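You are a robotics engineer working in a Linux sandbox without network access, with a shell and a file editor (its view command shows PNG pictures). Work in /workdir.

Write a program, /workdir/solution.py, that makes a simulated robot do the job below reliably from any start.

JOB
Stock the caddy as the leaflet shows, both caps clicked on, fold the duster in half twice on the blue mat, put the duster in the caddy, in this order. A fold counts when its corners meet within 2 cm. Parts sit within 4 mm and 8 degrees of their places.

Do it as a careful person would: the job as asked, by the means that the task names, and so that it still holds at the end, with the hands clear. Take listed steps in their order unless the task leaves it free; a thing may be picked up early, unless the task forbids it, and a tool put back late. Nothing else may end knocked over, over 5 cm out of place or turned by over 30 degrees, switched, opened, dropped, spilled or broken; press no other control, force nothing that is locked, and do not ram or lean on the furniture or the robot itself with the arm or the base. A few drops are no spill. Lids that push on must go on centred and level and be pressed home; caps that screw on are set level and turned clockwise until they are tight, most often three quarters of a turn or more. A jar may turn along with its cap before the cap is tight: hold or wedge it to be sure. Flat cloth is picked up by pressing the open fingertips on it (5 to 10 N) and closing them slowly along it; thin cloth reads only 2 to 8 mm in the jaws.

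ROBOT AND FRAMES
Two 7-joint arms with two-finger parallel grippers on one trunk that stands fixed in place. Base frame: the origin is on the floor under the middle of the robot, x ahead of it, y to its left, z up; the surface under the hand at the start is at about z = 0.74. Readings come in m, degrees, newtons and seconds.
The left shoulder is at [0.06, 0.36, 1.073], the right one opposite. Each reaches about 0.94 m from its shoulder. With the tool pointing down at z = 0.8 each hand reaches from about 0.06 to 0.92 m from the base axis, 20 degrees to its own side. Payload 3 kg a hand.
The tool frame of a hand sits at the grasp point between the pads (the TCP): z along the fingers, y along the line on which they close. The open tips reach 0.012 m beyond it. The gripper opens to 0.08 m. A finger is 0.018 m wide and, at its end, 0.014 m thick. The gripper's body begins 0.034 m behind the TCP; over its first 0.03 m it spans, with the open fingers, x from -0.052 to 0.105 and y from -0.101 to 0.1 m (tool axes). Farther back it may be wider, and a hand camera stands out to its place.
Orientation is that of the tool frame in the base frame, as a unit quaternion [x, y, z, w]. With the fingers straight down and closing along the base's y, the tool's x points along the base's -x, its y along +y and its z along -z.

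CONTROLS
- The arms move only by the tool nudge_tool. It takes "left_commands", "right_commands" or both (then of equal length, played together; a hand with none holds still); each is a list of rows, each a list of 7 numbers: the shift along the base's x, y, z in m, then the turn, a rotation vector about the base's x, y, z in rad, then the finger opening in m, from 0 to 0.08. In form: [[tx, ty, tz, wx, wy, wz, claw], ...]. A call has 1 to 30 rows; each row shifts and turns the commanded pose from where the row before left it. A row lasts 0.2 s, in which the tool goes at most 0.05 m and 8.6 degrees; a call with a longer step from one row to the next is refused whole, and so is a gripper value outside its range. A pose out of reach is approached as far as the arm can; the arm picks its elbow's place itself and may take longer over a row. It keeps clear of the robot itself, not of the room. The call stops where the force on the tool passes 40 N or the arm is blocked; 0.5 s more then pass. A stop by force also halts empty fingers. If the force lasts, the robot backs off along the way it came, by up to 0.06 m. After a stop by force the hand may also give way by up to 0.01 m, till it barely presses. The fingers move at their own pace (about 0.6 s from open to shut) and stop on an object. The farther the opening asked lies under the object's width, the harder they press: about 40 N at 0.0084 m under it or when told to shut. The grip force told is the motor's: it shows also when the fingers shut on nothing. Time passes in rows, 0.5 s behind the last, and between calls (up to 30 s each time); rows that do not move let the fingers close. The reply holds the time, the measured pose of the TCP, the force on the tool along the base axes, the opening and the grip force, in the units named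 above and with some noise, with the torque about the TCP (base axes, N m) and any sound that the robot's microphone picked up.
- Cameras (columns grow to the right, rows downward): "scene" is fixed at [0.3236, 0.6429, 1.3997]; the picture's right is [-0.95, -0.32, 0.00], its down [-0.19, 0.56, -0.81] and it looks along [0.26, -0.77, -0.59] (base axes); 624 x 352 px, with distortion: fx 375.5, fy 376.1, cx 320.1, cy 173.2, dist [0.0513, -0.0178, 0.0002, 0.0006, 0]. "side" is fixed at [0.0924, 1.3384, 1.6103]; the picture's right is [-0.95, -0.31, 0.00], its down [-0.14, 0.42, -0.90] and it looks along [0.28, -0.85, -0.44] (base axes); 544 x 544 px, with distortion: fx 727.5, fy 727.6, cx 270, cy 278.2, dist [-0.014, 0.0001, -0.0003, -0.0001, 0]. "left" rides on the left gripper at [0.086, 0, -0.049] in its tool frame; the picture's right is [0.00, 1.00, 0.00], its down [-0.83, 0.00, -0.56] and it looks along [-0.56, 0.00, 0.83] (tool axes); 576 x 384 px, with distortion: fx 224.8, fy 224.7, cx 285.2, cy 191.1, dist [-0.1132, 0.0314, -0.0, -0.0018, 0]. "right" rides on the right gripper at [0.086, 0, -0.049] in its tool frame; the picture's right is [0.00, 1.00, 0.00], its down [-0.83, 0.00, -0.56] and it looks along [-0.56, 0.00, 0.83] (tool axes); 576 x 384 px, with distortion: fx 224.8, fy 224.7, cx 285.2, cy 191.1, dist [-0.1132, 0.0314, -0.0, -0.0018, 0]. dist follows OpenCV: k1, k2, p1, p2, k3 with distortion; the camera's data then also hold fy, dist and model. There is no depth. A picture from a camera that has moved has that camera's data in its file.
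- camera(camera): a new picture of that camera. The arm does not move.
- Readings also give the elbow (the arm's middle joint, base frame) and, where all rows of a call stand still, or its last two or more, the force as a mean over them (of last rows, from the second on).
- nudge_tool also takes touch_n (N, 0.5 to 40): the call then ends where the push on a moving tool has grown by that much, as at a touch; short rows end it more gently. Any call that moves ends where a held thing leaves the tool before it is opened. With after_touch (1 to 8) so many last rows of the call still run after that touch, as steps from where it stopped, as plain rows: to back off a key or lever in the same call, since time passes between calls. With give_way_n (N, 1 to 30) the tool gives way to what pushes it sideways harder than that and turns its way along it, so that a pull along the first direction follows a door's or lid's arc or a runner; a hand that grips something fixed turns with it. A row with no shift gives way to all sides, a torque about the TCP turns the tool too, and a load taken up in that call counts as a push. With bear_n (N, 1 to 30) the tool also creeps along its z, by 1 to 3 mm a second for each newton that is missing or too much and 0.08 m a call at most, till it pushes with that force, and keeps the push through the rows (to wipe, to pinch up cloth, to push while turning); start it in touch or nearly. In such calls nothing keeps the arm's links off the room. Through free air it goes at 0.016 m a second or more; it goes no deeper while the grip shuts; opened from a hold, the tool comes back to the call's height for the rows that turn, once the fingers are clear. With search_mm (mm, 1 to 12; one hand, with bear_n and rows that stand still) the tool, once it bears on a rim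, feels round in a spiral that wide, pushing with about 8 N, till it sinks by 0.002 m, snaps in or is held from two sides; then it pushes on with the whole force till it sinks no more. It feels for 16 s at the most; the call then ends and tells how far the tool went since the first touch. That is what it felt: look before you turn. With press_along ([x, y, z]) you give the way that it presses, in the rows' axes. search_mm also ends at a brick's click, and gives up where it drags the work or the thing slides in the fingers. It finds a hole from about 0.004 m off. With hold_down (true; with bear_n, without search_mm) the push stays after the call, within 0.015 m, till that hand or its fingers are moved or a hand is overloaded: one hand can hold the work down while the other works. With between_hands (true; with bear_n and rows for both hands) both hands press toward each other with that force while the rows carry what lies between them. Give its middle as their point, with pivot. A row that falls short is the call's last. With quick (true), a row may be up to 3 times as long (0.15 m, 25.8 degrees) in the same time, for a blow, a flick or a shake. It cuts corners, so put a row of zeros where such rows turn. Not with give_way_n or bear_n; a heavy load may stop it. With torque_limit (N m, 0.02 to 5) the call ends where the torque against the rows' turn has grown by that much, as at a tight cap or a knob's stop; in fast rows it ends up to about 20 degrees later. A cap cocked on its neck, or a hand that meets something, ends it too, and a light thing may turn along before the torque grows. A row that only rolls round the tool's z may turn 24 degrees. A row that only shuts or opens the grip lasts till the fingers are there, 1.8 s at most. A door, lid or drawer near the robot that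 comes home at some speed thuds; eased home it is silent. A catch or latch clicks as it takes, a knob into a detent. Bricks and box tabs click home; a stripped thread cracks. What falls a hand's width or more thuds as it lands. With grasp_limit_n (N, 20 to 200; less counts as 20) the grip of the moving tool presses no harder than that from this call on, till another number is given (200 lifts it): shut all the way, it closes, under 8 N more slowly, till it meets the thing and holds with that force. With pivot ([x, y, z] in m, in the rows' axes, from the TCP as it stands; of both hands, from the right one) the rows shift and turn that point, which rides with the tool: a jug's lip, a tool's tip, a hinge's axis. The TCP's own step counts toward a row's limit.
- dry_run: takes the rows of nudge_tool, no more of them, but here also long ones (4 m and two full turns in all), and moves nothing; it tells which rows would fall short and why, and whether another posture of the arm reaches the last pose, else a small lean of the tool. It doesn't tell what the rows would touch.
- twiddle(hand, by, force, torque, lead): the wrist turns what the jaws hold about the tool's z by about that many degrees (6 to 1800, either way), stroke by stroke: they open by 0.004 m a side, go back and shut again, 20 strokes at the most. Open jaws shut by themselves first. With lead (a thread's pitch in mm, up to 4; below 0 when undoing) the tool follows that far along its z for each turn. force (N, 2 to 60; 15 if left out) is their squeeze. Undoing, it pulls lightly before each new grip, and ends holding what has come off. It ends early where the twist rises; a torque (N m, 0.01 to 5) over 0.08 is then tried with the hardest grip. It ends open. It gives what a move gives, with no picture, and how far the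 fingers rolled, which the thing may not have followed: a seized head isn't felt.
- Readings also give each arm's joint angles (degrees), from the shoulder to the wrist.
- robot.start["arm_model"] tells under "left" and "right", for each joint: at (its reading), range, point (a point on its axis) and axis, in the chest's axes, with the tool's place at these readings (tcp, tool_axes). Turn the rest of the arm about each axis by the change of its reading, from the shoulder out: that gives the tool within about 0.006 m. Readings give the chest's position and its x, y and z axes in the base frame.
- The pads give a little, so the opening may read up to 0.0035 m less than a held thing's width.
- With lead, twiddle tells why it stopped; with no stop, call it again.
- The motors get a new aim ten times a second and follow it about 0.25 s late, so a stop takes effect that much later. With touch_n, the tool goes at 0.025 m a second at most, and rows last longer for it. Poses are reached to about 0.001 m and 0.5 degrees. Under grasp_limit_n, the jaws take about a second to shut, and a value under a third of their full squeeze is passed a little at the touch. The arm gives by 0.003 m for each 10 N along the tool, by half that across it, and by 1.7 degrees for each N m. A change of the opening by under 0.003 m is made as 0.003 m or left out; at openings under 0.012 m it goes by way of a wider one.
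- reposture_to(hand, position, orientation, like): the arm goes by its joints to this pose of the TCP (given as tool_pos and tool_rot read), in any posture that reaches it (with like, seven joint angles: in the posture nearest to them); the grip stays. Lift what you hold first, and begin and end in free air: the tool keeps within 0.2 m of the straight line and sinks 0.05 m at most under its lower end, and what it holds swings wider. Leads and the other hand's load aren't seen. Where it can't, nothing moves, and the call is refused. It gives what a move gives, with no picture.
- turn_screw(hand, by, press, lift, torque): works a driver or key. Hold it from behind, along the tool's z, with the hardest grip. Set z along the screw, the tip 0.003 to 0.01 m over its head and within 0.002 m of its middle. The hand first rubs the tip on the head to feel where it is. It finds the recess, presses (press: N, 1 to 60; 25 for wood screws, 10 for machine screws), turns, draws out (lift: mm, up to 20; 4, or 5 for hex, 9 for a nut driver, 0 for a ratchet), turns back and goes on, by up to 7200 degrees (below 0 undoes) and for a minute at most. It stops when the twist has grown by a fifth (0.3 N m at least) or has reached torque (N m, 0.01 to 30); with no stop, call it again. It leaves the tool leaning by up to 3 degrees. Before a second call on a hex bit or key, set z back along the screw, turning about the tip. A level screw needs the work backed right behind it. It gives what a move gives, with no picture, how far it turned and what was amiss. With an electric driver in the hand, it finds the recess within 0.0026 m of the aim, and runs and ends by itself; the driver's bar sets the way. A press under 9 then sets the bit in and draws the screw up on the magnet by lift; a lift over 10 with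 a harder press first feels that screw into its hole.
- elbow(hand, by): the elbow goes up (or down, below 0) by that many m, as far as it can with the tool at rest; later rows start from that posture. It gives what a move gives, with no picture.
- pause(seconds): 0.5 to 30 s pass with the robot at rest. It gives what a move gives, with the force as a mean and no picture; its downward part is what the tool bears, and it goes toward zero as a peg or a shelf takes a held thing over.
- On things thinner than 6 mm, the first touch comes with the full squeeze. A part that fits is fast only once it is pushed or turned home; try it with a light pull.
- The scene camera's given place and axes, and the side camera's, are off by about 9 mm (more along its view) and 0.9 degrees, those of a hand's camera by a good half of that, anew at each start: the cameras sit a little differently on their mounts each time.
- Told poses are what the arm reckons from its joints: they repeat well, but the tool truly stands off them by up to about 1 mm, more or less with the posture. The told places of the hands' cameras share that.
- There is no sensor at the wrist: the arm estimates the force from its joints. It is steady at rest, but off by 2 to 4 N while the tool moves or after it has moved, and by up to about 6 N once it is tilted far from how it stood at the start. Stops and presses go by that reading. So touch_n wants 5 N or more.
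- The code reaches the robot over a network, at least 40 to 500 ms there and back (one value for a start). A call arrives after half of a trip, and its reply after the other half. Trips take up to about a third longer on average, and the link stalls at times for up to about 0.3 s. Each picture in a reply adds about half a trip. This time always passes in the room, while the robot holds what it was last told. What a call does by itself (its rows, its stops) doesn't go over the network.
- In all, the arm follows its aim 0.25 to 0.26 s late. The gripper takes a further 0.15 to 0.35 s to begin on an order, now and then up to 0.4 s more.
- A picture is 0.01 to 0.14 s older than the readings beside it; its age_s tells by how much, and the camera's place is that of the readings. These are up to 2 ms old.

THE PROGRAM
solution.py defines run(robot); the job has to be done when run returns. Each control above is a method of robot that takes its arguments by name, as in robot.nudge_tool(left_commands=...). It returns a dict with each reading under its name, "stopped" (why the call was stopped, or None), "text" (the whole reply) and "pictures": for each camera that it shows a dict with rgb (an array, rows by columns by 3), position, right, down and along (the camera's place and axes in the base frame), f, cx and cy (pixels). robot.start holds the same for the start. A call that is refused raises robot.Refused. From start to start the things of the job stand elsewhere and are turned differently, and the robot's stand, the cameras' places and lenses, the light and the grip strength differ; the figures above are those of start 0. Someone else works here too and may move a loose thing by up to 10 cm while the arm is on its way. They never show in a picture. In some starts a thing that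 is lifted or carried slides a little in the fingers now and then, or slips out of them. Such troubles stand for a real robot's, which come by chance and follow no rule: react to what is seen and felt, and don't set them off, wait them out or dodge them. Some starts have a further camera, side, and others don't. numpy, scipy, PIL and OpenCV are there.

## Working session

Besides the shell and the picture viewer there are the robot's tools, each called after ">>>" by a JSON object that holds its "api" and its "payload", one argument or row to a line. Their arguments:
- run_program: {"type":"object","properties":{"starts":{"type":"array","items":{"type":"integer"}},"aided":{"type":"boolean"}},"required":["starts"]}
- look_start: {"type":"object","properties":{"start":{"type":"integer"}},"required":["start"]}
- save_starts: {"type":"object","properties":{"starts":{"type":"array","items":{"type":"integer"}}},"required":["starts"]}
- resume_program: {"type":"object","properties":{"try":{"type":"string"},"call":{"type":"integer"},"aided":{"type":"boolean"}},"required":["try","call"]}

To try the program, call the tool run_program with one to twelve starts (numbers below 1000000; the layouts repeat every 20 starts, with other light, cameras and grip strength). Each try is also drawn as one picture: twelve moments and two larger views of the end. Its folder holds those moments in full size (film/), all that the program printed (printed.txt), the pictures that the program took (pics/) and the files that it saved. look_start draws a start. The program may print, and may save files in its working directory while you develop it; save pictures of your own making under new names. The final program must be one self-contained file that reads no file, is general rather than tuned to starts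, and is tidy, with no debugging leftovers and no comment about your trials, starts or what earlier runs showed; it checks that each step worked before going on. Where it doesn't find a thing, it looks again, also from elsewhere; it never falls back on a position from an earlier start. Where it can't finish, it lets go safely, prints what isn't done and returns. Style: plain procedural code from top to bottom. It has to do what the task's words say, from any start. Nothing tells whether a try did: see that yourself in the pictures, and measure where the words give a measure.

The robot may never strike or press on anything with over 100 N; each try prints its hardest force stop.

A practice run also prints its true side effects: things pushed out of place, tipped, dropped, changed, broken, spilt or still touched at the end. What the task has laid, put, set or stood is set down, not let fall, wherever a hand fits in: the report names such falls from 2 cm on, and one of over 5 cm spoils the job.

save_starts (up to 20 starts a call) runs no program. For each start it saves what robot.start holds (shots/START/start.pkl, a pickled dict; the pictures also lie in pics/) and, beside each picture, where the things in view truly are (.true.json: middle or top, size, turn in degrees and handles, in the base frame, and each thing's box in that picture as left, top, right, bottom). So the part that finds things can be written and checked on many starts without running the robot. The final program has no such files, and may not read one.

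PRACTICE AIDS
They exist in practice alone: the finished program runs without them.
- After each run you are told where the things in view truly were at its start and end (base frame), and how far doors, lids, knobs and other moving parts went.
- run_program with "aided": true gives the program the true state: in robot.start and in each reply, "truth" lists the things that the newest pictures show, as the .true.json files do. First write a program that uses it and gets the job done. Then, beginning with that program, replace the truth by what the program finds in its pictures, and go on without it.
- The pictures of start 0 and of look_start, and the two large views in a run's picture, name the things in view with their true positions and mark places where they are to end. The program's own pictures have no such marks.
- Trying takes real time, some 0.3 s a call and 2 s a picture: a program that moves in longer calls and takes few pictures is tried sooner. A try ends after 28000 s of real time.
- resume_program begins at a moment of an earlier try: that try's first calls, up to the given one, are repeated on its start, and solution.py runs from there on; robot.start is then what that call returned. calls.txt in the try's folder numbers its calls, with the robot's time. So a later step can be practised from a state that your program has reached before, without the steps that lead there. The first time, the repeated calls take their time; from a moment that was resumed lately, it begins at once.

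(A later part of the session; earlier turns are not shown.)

```bash
cd /workdir; d=$(ls -d runs/* | tail -1); cut -c1-200 $d/printed.txt
```

```text
calib [ 6.6580e-01 -3.8590e-01  5.1000e-03  5.0740e-01 -5.3960e-01 -6.2138e+00
  3.3760e-01  5.2520e-01 -4.0820e-01] 0.9868421052631579
screen spray [ 0.549 -0.174  0.74 ] 0.52
spray cap [ 0.6302 -0.1589  0.74  ] 0.51
swab tube [ 0.6836 -0.1272  0.74  ] 0.68
tube cap [ 0.4472 -0.1999  0.74  ] 0.63
dusting brush [ 0.5435 -0.1189  0.74  ] 0.55
key cleaner [ 0.6139 -0.233   0.74  ] 0.76
hover screen spray [78.  0.] [ 0.5497 -0.1743  0.74  ] 0.81
  grip [ 0.5495 -0.1739  0.8038] 0.0311 [ 0.5493 -0.1741  0.74  ] 0.88
  held 0.84 0.85 0.57 [ 0.3  0.  -0.2] [-0.2 -0.  -0. ]
  over 76.0 [ 0.6657 -0.3859 -0.0646]
  touch -0.0004  [ 0.2  0.7 -0.4]
  seated screen spray [-0.   0.3  0. ] 0.87
hover spray cap [99. 20.] [ 0.6305 -0.1591  0.74  ] 0.32
  search spray cap [ 0.6315 -0.1582  0.74  ] 0.8
  search spray cap [ 0.6306 -0.1584  0.74  ] 0.73
hover spray cap [99. 20.] [ 0.6306 -0.1592  0.74  ] 0.43
  grip [ 0.6309 -0.1594  0.7567] 0.0244 [ 0.6312 -0.1597  0.74  ] 0.65
  held 0.55 0.95 0.96 [-1.  -0.  -0.1] [ 4.1  0.  -1.3]
  moved? swab tube [ 0.6735 -0.2481  0.74  ] 0.0
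  moved? spray cap [ 0.6673 -0.3705  0.74  ] 0.01
  over 84.0 [ 0.666  -0.3859 -0.1052]
NOTE 79.8 {'heard': 'snap'}
  touch 0.0003 snap [0.9 0.9 0.3]
  seated spray cap [-0.2 -1.5  0. ] 1.0
hover swab tube [85.  0.] [ 0.6837 -0.1283  0.74  ] 0.84
  grip [ 0.6834 -0.1279  0.7947] 0.025 [ 0.6834 -0.1292  0.74  ] 0.85
  held 0.45 0.73 0.64 [-4.1 -0.   6.8] [-4.1  0.   0.2]
  over 79.0 [ 0.6661 -0.3859 -0.0419]
  touch 0.0149  [ 1.5  0.1 14.9]
STOP 102.5 stopped in row 4 (right hand): it sank and bears again, or is held from two sides; the commanded pose is now the measured one
NOTE 102.5 {'the right tool went since the first touch': [-0.001, 0.0021, -0.0199]}
  searched -0.0042  [ 0.5  3.3 -4.2]
  seated swab tube [ 0.3 -1.   0. ] 0.95
hover tube cap [80.  0.] [ 0.4483 -0.1983  0.74  ] 0.91
  grip [ 0.4481 -0.1983  0.7541] 0.0265 [ 0.4474 -0.2005  0.74  ] 0.9
  held 0.65 1.0 0.77 [-0.5  0.  -0.3] [ 1.2 -0.   0. ]
  over 79.0 [ 0.6658 -0.386  -0.048 ]
  touch 0.0012  [0.8 1.2 1.2]
NOTE 125.6 {'heard': 'snap'}
  pressed -0.0006 snap
  seated tube cap [ 1.1 -1.   0. ] 0.92
hover dusting brush [92.  0.] [ 0.5436 -0.1199  0.74  ] 0.91
  grip [ 0.5439 -0.1201  0.7839] 0.0189 [ 0.5441 -0.1211  0.74  ] 1.0
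  held 0.74 0.79 0.72 [-0.1  0.   0.8] [-1.6 -0.   0. ]
  over 90.0 [ 0.666  -0.3865 -0.0564]
  touch -0.0003  [-0.4  0.9 -0.3]
  seated dusting brush [-0.2 -0.4  0. ] 0.94
hover key cleaner [85.  0.] [ 0.6142 -0.2332  0.74  ] 0.61
  grip [ 0.6147 -0.2341  0.7976] 0.0174 [ 0.6143 -0.2337  0.74  ] 0.79
  held 0.65 0.88 0.14 [-0.9  0.   0.1] [-0.5 -0.   0. ]
  moved? key cleaner [ 0.5596 -0.4916  0.74  ] 0.35
  over 78.0 [ 0.6662 -0.386  -0.2355]
  touch -0.0006  [ 0.5  0.4 -0.6]
  seated key cleaner [ 0.9 -0.   0. ] 0.94
STATE {'mat': [0.40096, -0.51544, 0.24], 'leaflet': [0.85336, -0.1006, 3.24], 'caddy': [0.66621, -0.38576, -0.15417], 'mount': [0.5074, -0.5396, -6.2138, 0.3376, 0.5252, -0.4082]}
........................................................................................................................................................................................................
```

```bash
cd /workdir && ls -la . src runs && wc -l src/*.py
```

```text
.:
total 104
drwxr-xr-x  8 agent agent  4096 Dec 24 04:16 .
drwxr-xr-x 22 root  root   4096 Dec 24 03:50 ..
-rw-r--r--  1 agent agent  2290 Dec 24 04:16 dev.py
-rw-r--r--  1 agent agent   856 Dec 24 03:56 mont.py
drwxr-xr-x  2 agent agent  4096 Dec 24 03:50 pics
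-rw-r--r--  1 agent agent  1014 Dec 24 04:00 prof.py
drwxr-xr-x  9 agent agent  4096 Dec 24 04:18 runs
drwxr-xr-x 22 agent agent  4096 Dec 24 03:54 shots
-rw-r--r--  1 agent agent 43589 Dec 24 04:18 solution.py
drwxr-xr-x  2 agent agent  4096 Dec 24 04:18 src
drwxr-xr-x  3 agent agent  4096 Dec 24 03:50 start0
-rw-r--r--  1 agent agent  1001 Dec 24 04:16 t1.py
-rw-r--r--  1 agent agent  1237 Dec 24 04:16 t2.py
-rw-r--r--  1 agent agent  1449 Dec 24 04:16 t3.py
drwxr-xr-x  2 agent agent  4096 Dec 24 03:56 v

runs:
total 36
drwxr-xr-x 9 agent agent 4096 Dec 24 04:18 .
drwxr-xr-x 8 agent agent 4096 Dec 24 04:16 ..
drwxr-xr-x 4 agent agent 4096 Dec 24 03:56 002_start0
drwxr-xr-x 4 agent agent 4096 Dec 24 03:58 003_start19
drwxr-xr-x 4 agent agent 4096 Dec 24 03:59 004_start3
drwxr-xr-x 4 agent agent 4096 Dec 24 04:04 005_start3
drwxr-xr-x 4 agent agent 4096 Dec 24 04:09 006_start3
drwxr-xr-x 4 agent agent 4096 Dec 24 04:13 007_start3
drwxr-xr-x 4 agent agent 4096 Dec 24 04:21 008_start0

src:
total 68
drwxr-xr-x 2 agent agent  4096 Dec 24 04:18 .
drwxr-xr-x 8 agent agent  4096 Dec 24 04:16 ..
-rw-r--r-- 1 agent agent  4950 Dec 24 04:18 a_motion.py
-rw-r--r-- 1 agent agent  9188 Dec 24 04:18 b_vision.py
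-rw-r--r-- 1 agent agent 11885 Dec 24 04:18 c_things.py
-rw-r--r-- 1 agent agent 16302 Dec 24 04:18 d_stock.py
-rw-r--r-- 1 agent agent   551 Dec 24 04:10 t_cloth.py
-rw-r--r-- 1 agent agent  1055 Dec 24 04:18 t_common.py
-rw-r--r-- 1 agent agent   209 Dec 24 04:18 t_stock.py
  133 src/a_motion.py
  174 src/b_vision.py
  232 src/c_things.py
  317 src/d_stock.py
   12 src/t_cloth.py
   16 src/t_common.py
   10 src/t_stock.py
  894 total
```

```bash
cd /workdir && cat src/a_motion.py src/b_vision.py
```

```text
"""Stocks the cleaning caddy, spreads and folds the duster and lays it in the caddy."""
import cv2
import numpy as np
from scipy import ndimage
from scipy.optimize import least_squares
from scipy.spatial.transform import Rotation

TABLE = 0.74
UP = np.array([0.0, 0.0, 1.0])
DOWN = Rotation.from_quat([0, 1, 0, 0])
OPEN = 0.08
TIP = 0.012                      # from the TCP to the fingertips
HANDS = ("left", "right")
SHOULDERS = {"left": np.array([0.06, 0.36, 1.073]), "right": np.array([0.06, -0.36, 1.073])}


# ---------------------------------------------------------------- moving the hands

def at(xy, height):
    """The point that lies so high above the table."""
    return np.array([xy[0], xy[1], TABLE + height])


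def unit(v):
    return np.asarray(v, float) / max(np.linalg.norm(v), 1e-9)


def heading(degrees):
    return np.array([np.cos(np.radians(degrees)), np.sin(np.radians(degrees))])


def bearing(v):
    return np.degrees(np.arctan2(v[1], v[0]))


def wrap(degrees, period=360):
    return (degrees + period / 2) % period - period / 2


def facing(yaw, lean=0.0, roll=0.0):
    """Fingers down and the camera looking toward yaw; lean swings the fingertips that way."""
    return Rotation.from_euler("ZYX", [yaw, -lean, roll], degrees=True) * DOWN


def tool_pos(job, hand):
    return np.array(job["now"][hand + "_tool_pos"])


def tool_rot(job, hand):
    return Rotation.from_quat(job["now"][hand + "_tool_rot"])


def tool_angles(job, hand):
    """The yaw, lean and roll that facing() takes."""
    yaw, pitch, roll = (tool_rot(job, hand) * DOWN.inv()).as_euler("ZYX", degrees=True)
    middle = middle_yaw(hand, tool_pos(job, hand))
    return np.array([middle + wrap(yaw - middle), -pitch, roll])


def middle_yaw(hand, place):
    """The yaw at which the last joint is in the middle of its range."""
    return bearing(place[:2] - SHOULDERS[hand][:2]) + (45 if hand == "right" else -45)


def spare_reach(hand, place, angles):
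    """How far the arm is from being stretched or folded up in this pose; negative where it cannot take it."""
    if abs(np.ravel(angles)[0] - middle_yaw(hand, place)) > 148:
        return -1.0
    along = facing(*np.ravel(angles)).apply(UP)
    flange = place - 0.207 * along - SHOULDERS[hand]
    wrist = np.linalg.norm(flange - 0.088 * unit(flange - (flange @ along) * along))
    return min(0.712 - wrist, wrist - 0.23)


def jaw_width(job, hand):
    return job["now"][hand + "_gripper_width"]


def tool_force(job, hand):
    return np.array(job["now"][hand + "_wrist_force"])


def play(job, rows, **options):
    """Plays rows ({hand: rows}) in as many calls as it takes; returns why they stopped, or None."""
    count = len(next(iter(rows.values())))
    for first in range(0, count, 30):
        commands = {hand + "_commands": [[float(v) for v in row] for row in own[first:first + 30]]
                    for hand, own in rows.items()}
        job["now"] = job["robot"].nudge_tool(**commands, **options)
        for hand in rows:
            job["claw"][hand] = commands[hand + "_commands"][-1][6]
        job["heard"] += str(job["now"].get("heard", ""))
        if job["now"]["stopped"]:
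            return job["now"]["stopped"]
    return None


def follow(job, paths, step=0.04, claw=None, rest=0, **options):
    """Leads the hands together through their waypoints, {hand: [(place, angles or None), ...]}."""
    rows = {hand: [] for hand in paths}
    place = {hand: tool_pos(job, hand) for hand in paths}
    angles = {hand: tool_angles(job, hand) for hand in paths}
    opening = {hand: job["claw"][hand] if claw is None else claw for hand in paths}
    for leg in zip(*paths.values()):
        shift, turn = {}, {}
        for hand, (goal, goal_angles) in zip(paths, leg):
            shift[hand] = goal - place[hand]
            turn[hand] = np.zeros(3)
            if goal_angles is not None:
                turn[hand] = np.append(goal_angles, [0, 0])[:3] - angles[hand]
        count = int(max(max(np.linalg.norm(shift[h]) / step, np.abs(turn[h]).sum() / 8.2) for h in paths)) + 1
        for hand in paths:
            for _ in range(count):
                before = facing(*angles[hand])
                angles[hand] = angles[hand] + turn[hand] / count
                swing = (facing(*angles[hand]) * before.inv()).as_rotvec()
                rows[hand].append([*shift[hand] / count, *swing, opening[hand]])
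            place[hand] = place[hand] + shift[hand]
    for hand in paths:
        rows[hand] += [[0] * 6 + [opening[hand]]] * rest
    return play(job, rows, **options)


def move(job, hand, place, angles=None, **options):
    return follow(job, {hand: [(np.asarray(place, float), angles)]}, **options)


def shift(job, hand, by, **options):
    return move(job, hand, tool_pos(job, hand) + by, **options)


def set_claw(job, hands, opening, rows=2, **options):
    return play(job, {hand: [[0] * 6 + [opening]] * rows for hand in hands}, **options)


# ---------------------------------------------------------------- pictures

# log(red / green) and log(blue / green) of each colour, and how far each may stray
TINTS = {
    "blue": (-0.25, 0.20, 0.08, 0.08), "grey": (0.02, -0.05, 0.10, 0.12),
    "teal": (-0.48, 0.08, 0.17, 0.09), "lilac": (-0.14, 0.19, 0.06, 0.09),
    "green": (-0.70, -0.43, 0.27, 0.18), "red": (1.05, 0.08, 0.45, 0.22),
    "orange": (0.68, -0.90, 0.22, 0.40),
}


def make_view(job, camera, picture):
    """A picture with its camera's place and its colours balanced on the blue mat."""
    rgb = picture["rgb"].astype(np.float32)
    logs = np.log(cv2.GaussianBlur(rgb, (0, 0), 1.0) + 4)
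    tint = logs[..., ::2] - logs[..., 1:2]
    light = logs.mean(axis=2)
    bluish = (tint[..., 0] < -0.12) & (tint[..., 1] > 0.08)
    if bluish.mean() > 0.04:
        job["balance"][camera] = (np.median(tint[bluish], axis=0) - TINTS["blue"][:2], np.median(light[bluish]))
    cast, mat_light = job["balance"].get(camera, (0.0, np.median(light)))
    tint = (tint - cast).astype(np.float32)
    light = light - mat_light
    masks = {name: 1 / (1 + (((tint[..., 0] - a) / da) ** 2 + ((tint[..., 1] - b) / db) ** 2) ** 2)
             for name, (a, b, da, db) in TINTS.items()}
    masks["white"] = masks["grey"] * np.clip((light + 0.45) / 0.4, 0, 1)
    masks["dark"] = masks["grey"] * np.clip(-light / 0.25, 0, 1)
    masks["yellow"] = (np.clip((-0.3 - tint[..., 1]) / 0.2, 0, 1) * (tint[..., 0] > -0.05)
                       * (tint[..., 0] < 0.05 - 0.3 * tint[..., 1]))
    masks["black"] = np.clip((-0.35 - light) / 0.3, 0, 1) * (np.abs(tint - (0.1, -0.05)).max(axis=2) < 0.22)
    told = {"place": np.array(picture["position"], float),
            "axes": np.array([picture["right"], picture["down"], picture["along"]], float)}
    lens = np.array([[picture["f"], 0, picture["cx"]], [0, picture.get("fy", picture["f"]), picture["cy"]], [0, 0, 1]])
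    view = {"told": told, "lens": lens, "dist": np.array(picture.get("dist", np.zeros(5)), float),
            "smooth": cv2.GaussianBlur(rgb, (0, 0), 0.7), "tint": tint, "light": light, "masks": masks}
    view = mounted(view, job["mount"][camera])
    masks["seen"] = clear_of_fingers(job, camera, view)
    return view


def mounted(view, mount):
    """The view with its camera shifted (mm) and turned (degrees) on its mount."""
    told = view["told"]
    return {**view, "place": told["place"] + mount[:3] / 1000 @ told["axes"],
            "axes": Rotation.from_rotvec(mount[3:], degrees=True).as_matrix() @ told["axes"]}


def clear_of_fingers(job, hand, view):
    """1 where the hand's own fingers are not in its camera's way."""
    clear = np.ones(view["light"].shape, np.float32)
    half = jaw_width(job, hand) / 2
    for side in (-1, 1):
        finger = [(x, side * (half + y), z) for x in (-0.011, 0.011)
                  for y, z in ((-0.001, 0.014), (0.016, 0.014), (0.03, -0.04), (-0.001, -0.04))]
        outline = project(view, tool_pos(job, hand) + tool_rot(job, hand).apply(finger))
        cv2.fillConvexPoly(clear, cv2.convexHull(outline.astype(np.int32)), 0)
    return clear


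def look(job, hand):
    return make_view(job, hand, job["robot"].camera(camera=hand)["pictures"][hand])


def project(view, points):
    """The pixels of points; those behind or far beside the camera land outside the picture."""
    local = (points - view["place"]) @ view["axes"].T
    depth = np.maximum(local[..., 2], 1e-4)
    x, y = np.clip(local[..., 0] / depth, -3, 3), np.clip(local[..., 1] / depth, -3, 3)
    k1, k2, p1, p2, k3 = view["dist"]
    rr = x * x + y * y
    gain = 1 + rr * (k1 + rr * (k2 + rr * k3))
    lens = view["lens"]
    return np.stack([lens[0, 0] * (x * gain + 2 * p1 * x * y + p2 * (rr + 2 * x * x)) + lens[0, 2],
                     lens[1, 1] * (y * gain + 2 * p2 * x * y + p1 * (rr + 2 * y * y)) + lens[1, 2]], axis=-1)


def sample(image, pixels):
    """The image's values at a two-dimensional array of pixels, 0 outside it."""
    pixels = pixels.astype(np.float32)
    return np.concatenate([cv2.remap(image, pixels[i:i + 30000], None, cv2.INTER_LINEAR)
                           for i in range(0, len(pixels), 30000)])


def placed(points, poses):
    """Points of a thing (heights from the table) at each of its poses (x, y, yaw)."""
    points, poses = np.asarray(points, float), np.asarray(poses, float)[..., None, :]
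    cos, sin = np.cos(np.radians(poses[..., 2])), np.sin(np.radians(poses[..., 2]))
    x = poses[..., 0] + cos * points[:, 0] - sin * points[:, 1]
    y = poses[..., 1] + sin * points[:, 0] + cos * points[:, 1]
    return np.stack([x, y, np.broadcast_to(TABLE + points[:, 2], x.shape)], axis=-1)


def grid(*ranges):
    return np.stack(np.meshgrid(*ranges, indexing="ij"), axis=-1).reshape(-1, len(ranges)).astype(float)


def colour_match(view, pattern):
    """How well a pattern, [(colour, points for each pose), ...], shows at each pose, and how much is in sight."""
    match, sight = 1.0, 1.0
    for colour, points in pattern:
        pixels = project(view, points)
        seen = sample(view["masks"]["seen"], pixels)
        shown = (sample(view["masks"][colour.removeprefix("not ")], pixels) * seen).sum(axis=1) / (seen.sum(axis=1) + 1e-3)
        if colour.startswith("not "):
            match = match * (1 - shown)
        else:
            match, sight = match * shown, np.minimum(sight, seen.mean(axis=1))
    return match ** (2 / len(pattern)), sight


def best_pose(rate, middle, span, step, rounds=3):
    """The best rated pose on a grid that is refined round by round, and its rating."""
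    middle, span, step = (np.array(v, float) for v in (middle, span, step))
    for _ in range(rounds):
        poses = middle + grid(*[s * np.arange(-round(w / s), round(w / s) + 1) for w, s in zip(span, step)])
        rating = rate(poses)
        near_best = (rating >= 0.99 * rating.max()) & np.all(np.abs(poses - poses[rating.argmax()]) <= 3 * step, axis=1)
        middle, span, step = poses[near_best].mean(axis=0), np.minimum(span, 1.2 * step), 0.4 * step
    return middle, rating.max()


def find_pattern(views, pattern, middle, span, step, rounds=3):
    def rate(poses):
        posed = [(colour, placed(points, poses)) for colour, points in pattern]
        match, sight = np.array([colour_match(view, posed) for view in views]).transpose(1, 0, 2)
        return (match * sight).sum(axis=0) / np.maximum(sight.sum(axis=0), 0.5)
    return best_pose(rate, middle, span, step, rounds)


def nearby_edges(view, points, tangents, visible, reach):
    """For each point of an outline the picture's edge next to it: its pixel, normal and weight."""
    pixels = project(view, points)
    along = project(view, points + 1e-4 * tangents) - pixels
    along /= np.linalg.norm(along, axis=1, keepdims=True) + 1e-12
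    normals = along[:, ::-1] * (1, -1)
    steps = np.arange(-reach - 1, reach + 1.01, 0.25)
    lines = pixels[:, None] + steps[:, None] * normals[:, None]
    colours = sum(sample(view["smooth"], lines + k * along[:, None]) for k in (-1.5, 0, 1.5)) / 3
    slope = ndimage.gaussian_filter1d(colours, 2.0, axis=1, order=1, mode="nearest") * 4
    grey = slope.mean(axis=2, keepdims=True)
    strength = np.sqrt(grey[..., 0] ** 2 + 4 * ((slope - grey) ** 2).sum(axis=2))
    peaks = (strength >= np.roll(strength, 1, 1)) & (strength >= np.roll(strength, -1, 1)) & (np.abs(steps) <= reach)
    best = (strength * peaks * np.exp(-0.5 * (steps / reach) ** 2)).argmax(axis=1).clip(1, len(steps) - 2)
    before, top, after = (strength[np.arange(len(best)), best + k] for k in (-1, 0, 1))
    offset = steps[best] + 0.125 * np.clip((after - before) / np.maximum(2 * top - before - after, 1e-6), -1, 1)
    height, width = view["light"].shape
    inside = np.all((lines[:, [0, -1]] > 2) & (lines[:, [0, -1]] < (width - 3, height - 3)), axis=(1, 2))
    weights = np.clip((top - 1.0) / 3, 0, 1) * peaks.any(axis=1) * inside * visible
    return pixels + offset[:, None] * normals, normals, weights, inside * visible


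def fit_outlines(outlines, start, spread, reaches=(5, 3, 2)):
    """Fits values so that outlines(values), [(view, points, tangents, visible), ...], lie on edges.

    Returns the values and the share of the outlines in sight that found an edge."""
    values = start = np.array(start, float)

    def misses(trial):
        return np.concatenate([((project(view, points) - pixels) * normals).sum(axis=1)
                               for (view, points, _, _), (pixels, normals, _, _) in zip(outlines(trial), edges)])

    def costs(scaled):
        miss = misses(start + scaled * spread)
        soft = reach / 4
        return np.append(weights * np.sign(miss) * soft * np.sqrt(np.log1p((miss / soft) ** 2)), 0.5 * scaled)

    for reach in reaches:
        edges = [nearby_edges(*outline, reach) for outline in outlines(values)]
        weights = np.concatenate([edge[2] for edge in edges])
        values = start + spread * least_squares(costs, (values - start) / spread, method="lm", max_nfev=150).x
    in_sight = sum(edge[3].sum() for edge in edges)
    return values, ((np.abs(misses(values)) < 1.0) & (weights > 0.1)).sum() / max(in_sight, 20)
```

```bash
cd /workdir && cat src/c_things.py
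```

```text
# ---------------------------------------------------------------- the things on the mat

MAT_SIZE = np.array([0.692, 0.717])
LEAFLET_HALF = 0.21
LEAFLET_RISE = np.array([0.134, 0.0, 0.265])     # from the foot of the board to its top

# The caddy's frame: the middle of the block with the holes, x away from the tray.
BLOCK_HALF = (0.032, 0.092)
BLOCK_TOP = 0.024
FLOOR = 0.004
TRAY_MIDDLE = -0.124
HOLES = [(0.066, 0.0168), (0.015, 0.0138), (-0.031, 0.0108), (-0.072, 0.0098)]     # y and radius

# In the leaflet's order, lengths in mm. bands: colour, from, to, radius; walls: from, to, radius;
# rings (edges on the near side) and crowns (edges on the far side): height, radius.
PARTS = {
    "screen spray": {
        "hole": 0, "radius": 16, "height": 96, "grip": 64,
        "bands": [("teal", 53, 68, 16), ("white", 28, 48, 16), ("white", 80, 93, 5)],
        "walls": [(4, 64, 16.1), (76, 82, 9.5), (85, 94, 6)],
        "rings": [(1, 15.5), (26, 16), (50, 16), (74.2, 9.5)], "crowns": [(96, 5.5)]},
    "spray cap": {
        "on": "screen spray", "seat": 74, "radius": 12.5, "height": 26, "grip": 17,
        "bands": [("orange", 8, 22, 11), ("orange", 26, 26, -7)],
        "walls": [(2, 24, 12.5)], "rings": [(0, 12.5)], "crowns": [(25.5, 12.1)]},
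    "swab tube": {
        "hole": 1, "radius": 13, "height": 71, "grip": 54,
        "bands": [("green", 31, 57, 13), ("white", 64, 70, 8)],
        "walls": [(4, 60, 13.1), (64, 68, 10.7)], "rings": [(1, 12.5), (28, 13), (60, 13)], "crowns": []},
    "tube cap": {
        "on": "swab tube", "seat": 62, "radius": 13.5, "height": 17, "grip": 14,
        "bands": [("green", 6, 14, 12), ("green", 17, 17, -8)],
        "walls": [(2, 15, 13.5)], "rings": [(0, 13.5)], "crowns": [(16.5, 13.1)]},
    "dusting brush": {
        "hole": 2, "radius": 10, "height": 75, "grip": 44,
        "bands": [("red", 12, 36, 10), ("black", 56, 70, 8)],
        "walls": [(4, 46, 10)], "rings": [(1, 9.5), (40, 10)], "crowns": []},
    "key cleaner": {
        "hole": 3, "radius": 9, "height": 80, "grip": 58,
        "bands": [("lilac", 22, 52, 9), ("white", 63, 77, 7)],
        "walls": [(4, 77, 9)], "rings": [(0, 8.5), (58, 9)], "crowns": [(80, 7.7)]},
}


def find_mat(views):
    """The mat's near right corner and its yaw."""
    def border(inset):
        ahead, across = np.linspace(0.03, 0.33, 8), np.linspace(0.03, MAT_SIZE[1] - 0.03, 16)
        return np.vstack([grid(inset, across, 0), grid(ahead, inset, 0), grid(ahead, MAT_SIZE[1] - inset, 0)])

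    def pattern(insets):
        return [("blue", border(np.array(insets))), ("not blue", border(-np.array(insets)))]

    rough, _ = find_pattern(views, pattern([0.02]), (0.4, -0.5, 0), (0.36, 0.36, 16), (0.02, 0.02, 4), 1)
    return find_pattern(views, pattern([0.003, 0.008, 0.016]), rough, (0.024, 0.024, 4), (0.006, 0.006, 1), 2)


def on_mat(job, points):
    """Points as distances from the mat's near edge and from its right edge."""
    mat = job["mat"]
    return (np.asarray(points)[..., :2] - mat[:2]) @ np.array([heading(mat[2]), heading(mat[2] + 90)]).T


def mat_point(job, ahead, left):
    return placed([(ahead, left, 0)], job["mat"])[0, :2]


def board_points(across, up):
    return np.array([(0, y, 0) + k * LEAFLET_RISE for y in across for k in up])


def find_leaflet(job, views):
    """The middle of the foot of the leaflet's board, and its yaw."""
    def pattern(insets):
        insets, across, up = np.array(insets), np.linspace(-0.18, 0.18, 7), (0.05, 0.12, 0.2)
        return [("grey", board_points(across, insets / 0.3)), ("blue", grid(-insets, across, 0)),
                ("grey", board_points(np.append(insets - LEAFLET_HALF, LEAFLET_HALF - insets), up)),
                ("not white", board_points(np.append(-insets - LEAFLET_HALF, LEAFLET_HALF + insets), up))]

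    middle = (*mat_point(job, 0.44, 0.38), job["mat"][2])
    rough, _ = find_pattern(views, pattern([0.016]), middle, (0.16, 0.2, 20), (0.015, 0.015, 4), 1)
    return find_pattern(views, pattern([0.002, 0.006, 0.012]), rough, (0.02, 0.02, 4), (0.005, 0.005, 1), 2)


def find_caddy(views, middle, span):
    def pattern(inset):
        x, y = BLOCK_HALF
        back = TRAY_MIDDLE - y
        around = np.vstack([grid(np.linspace(back, x, 6), (-y - inset, y + inset), 0.012),
                            grid((back - inset, x + inset), np.linspace(-y, y, 5), 0.012)])
        return [("dark", grid((inset - x, x - inset), np.linspace(inset - y, y - inset, 5), BLOCK_TOP)),
                ("white", grid(TRAY_MIDDLE + np.array([-0.06, 0, 0.06]), (-0.06, 0, 0.06), FLOOR)),
                ("not grey", around)]

    rough, _ = find_pattern(views, pattern(0.018), middle, span, (0.02, 0.02, 12), 2)
    return find_pattern(views, pattern(0.01) + pattern(0.004), rough, (0.012, 0.012, 6), (0.004, 0.004, 2), 2)


def hidden_by_parts(job, view, points, but=None):
    """Which points lie behind one of the standing parts."""
    hidden = np.zeros(len(points), bool)
    rays = view["place"] - points
    for name, (foot, axis) in job["parts"].items():
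        if axis[2] > 0.5 and but not in (name, PARTS[name].get("on")) and name != PARTS.get(but, {}).get("on"):
            share = np.clip(((foot - points)[:, :2] * rays[:, :2]).sum(1) / (rays[:, :2] ** 2).sum(1), 0, 1)
            limit = (foot[2] + PARTS[name]["height"] / 1000 - points[:, 2]) / rays[:, 2]
            nearest = points + np.minimum(share, limit)[:, None] * rays
            gap = np.linalg.norm((nearest - foot)[:, :2], axis=1)
            hidden |= (limit > 0) & (gap < PARTS[name]["radius"] / 1000 + 0.003)
    return hidden


def caddy_outline(view, pose):
    """The rims of the holes and those edges of the block that stand against the mat."""
    turn = np.linspace(0, 2 * np.pi, 24, endpoint=False)
    ring = np.c_[np.cos(turn), np.sin(turn), 0 * turn]
    x, y = BLOCK_HALF
    points = [(0, middle, BLOCK_TOP) + radius * ring for middle, radius in HOLES]
    outward = [ring] * len(HOLES)
    for edge, normal in ((grid(x, np.linspace(0.008 - y, y - 0.008, 24), BLOCK_TOP), (1, 0, 0)),
                         (grid(np.linspace(0.008 - x, x - 0.008, 10), y, BLOCK_TOP), (0, 1, 0)),
                         (grid(np.linspace(0.008 - x, x - 0.008, 10), -y, BLOCK_TOP), (0, -1, 0))):
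        points.append(edge)
        outward.append(np.tile(normal, (len(edge), 1)))
    points = placed(np.vstack(points), pose)
    outward = Rotation.from_euler("z", pose[2], degrees=True).apply(np.vstack(outward))
    visible = ((view["place"] - points) * outward).sum(axis=1) < -0.01
    visible[:len(HOLES) * len(turn)] = True
    return view, points, np.cross(UP, outward), visible


def unhidden(job, outline, but=None):
    """Which points of an outline neither the fingers nor other parts cover."""
    view, points = outline[:2]
    return (sample(view["masks"]["seen"], project(view, points)[None])[0] > 0.5) & ~hidden_by_parts(job, view, points, but)


def fit_caddy(job, views, pose, mount=None):
    """The caddy's exact pose; given a mount, that of the camera is fitted along and follows the pose."""
    clear = [caddy_outline(view, pose)[3] & unhidden(job, caddy_outline(view, pose)) for view in views]

    def outlines(values):
        return [(*caddy_outline(view if mount is None else mounted(view, values[3:]), values[:3])[:3], visible)
                for view, visible in zip(views, clear)]

    if mount is None:
        return fit_outlines(outlines, pose, np.array([0.01, 0.01, 5]))
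    return fit_outlines(outlines, [*pose, *mount], np.array([0.01, 0.01, 5, 4, 4, 4, 0.4, 0.4, 0.4]), (10, 7, 4, 2, 2))


def part_pattern(name):
    """Where the colours of a standing part show to a camera that lies toward x."""
    pattern = [(colour, np.array([(*radius * heading(turn), z) for z in np.linspace(low, high, 3)
                                  for turn in (-35, 0, 35)]) / 1000)
               for colour, low, high, radius in PARTS[name]["bands"]]
    colour, low, high, _ = PARTS[name]["bands"][0]
    beside = PARTS[name]["radius"] + 8
    return pattern + [("not " + colour, grid(0, y, (low, high)) / 1000) for y in (-beside, beside)]


def rate_part(views, name, feet, axes):
    """How much the views look like the part with each foot and axis, and how many of them can tell."""
    feet, axes = np.broadcast_arrays(np.atleast_2d(feet), axes)
    total, count = 0.0, 0.0
    for view in views:
        toward = view["place"] - feet
        side = np.cross(axes, toward)
        slant = np.linalg.norm(side, axis=1) / np.linalg.norm(toward, axis=1)
        side /= np.linalg.norm(side, axis=1, keepdims=True) + 1e-9
        frames = np.stack([np.cross(side, axes), side, axes], axis=1)
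        match, sight = colour_match(view, [(colour, feet[:, None] + points @ frames) for colour, points in part_pattern(name)])
        weight = (sight > 0.95) * (1.0 if "on" in PARTS[name] else np.clip((slant - 0.15) / 0.15, 0, 1))
        total, count = total + match * weight, count + weight
    return total / np.maximum(count, min(len(views), 2)), count


def part_outline(view, name, foot, axis):
    """The outline of a round part and the edges between its colours."""
    part = PARTS[name]
    toward = view["place"] - foot
    toward = toward - (toward @ axis) * axis
    front = unit(toward)
    side = np.cross(axis, front)
    points, tangents = [], []

    def horizon(radius):
        return np.arccos(min(radius / 1000 / np.linalg.norm(toward), 0.95))

    def add(heights, radius, turns, upright):
        heights, turns = np.broadcast_arrays(heights, turns)
        outward = np.outer(np.cos(turns), front) + np.outer(np.sin(turns), side)
        points.append(foot + (np.outer(heights, axis) + radius * outward) / 1000)
        tangents.append(np.tile(axis, (len(turns), 1)) if upright else np.cross(axis, outward))

    for low, high, radius in part["walls"]:
        for sign in (-1, 1):
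            add(np.linspace(low, high, (high - low) // 3 + 2), radius, sign * horizon(radius), True)
    for height, radius in part["rings"]:
        add(height, radius, np.linspace(-0.85, 0.85, 13) * horizon(radius), False)
    for height, radius in part["crowns"]:
        add(height, radius, np.pi + np.linspace(-0.8, 0.8, 13) * (np.pi - horizon(radius)), False)
    return view, np.vstack(points), np.vstack(tangents)


def fit_part(job, views, name, pose_of, starts, spread, above=0.0):
    """The foot and axis, pose_of(values), that fit the edges above a height best, and the share that fits."""
    fits = []
    for start in starts:
        first = [part_outline(view, name, *pose_of(start)) for view in views]
        clear = [unhidden(job, outline, name) & (outline[1][:, 2] > TABLE + above - 0.001) for outline in first]
        fits.append(fit_outlines(
            lambda values: [(*part_outline(view, name, *pose_of(values)), seen) for view, seen in zip(views, clear)],
            start, np.array(spread)))
    values, share = max(fits, key=lambda fit: fit[1])
    return pose_of(values), share


def find_standing(job, views, name, middle, span):
    """Where near the middle the part most likely stands on the mat: its pose and a rating."""
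    def rate(places):
        inside = np.all((on_mat(job, places) > 0) & (on_mat(job, places) < MAT_SIZE), axis=1)
        return inside * rate_part(views, name, np.c_[places, np.full(len(places), TABLE)], UP)[0]

    place, rating = best_pose(rate, middle[:2], (span, span), (0.006, 0.006))
    nearest = sorted(views, key=lambda view: np.linalg.norm(view["place"] - at(place, 0))
                     - rate_part([view], name, at(place, 0), UP)[0][0])[:3]
    away = unit(place - nearest[0]["place"][:2])
    pose, share = fit_part(job, nearest, name, lambda xy: (at(xy, 0), UP),
                           [place + k * away for k in (0, -0.004, 0.004)], (0.005, 0.005))
    return pose, rating * min(1.0, share / 0.6)
```

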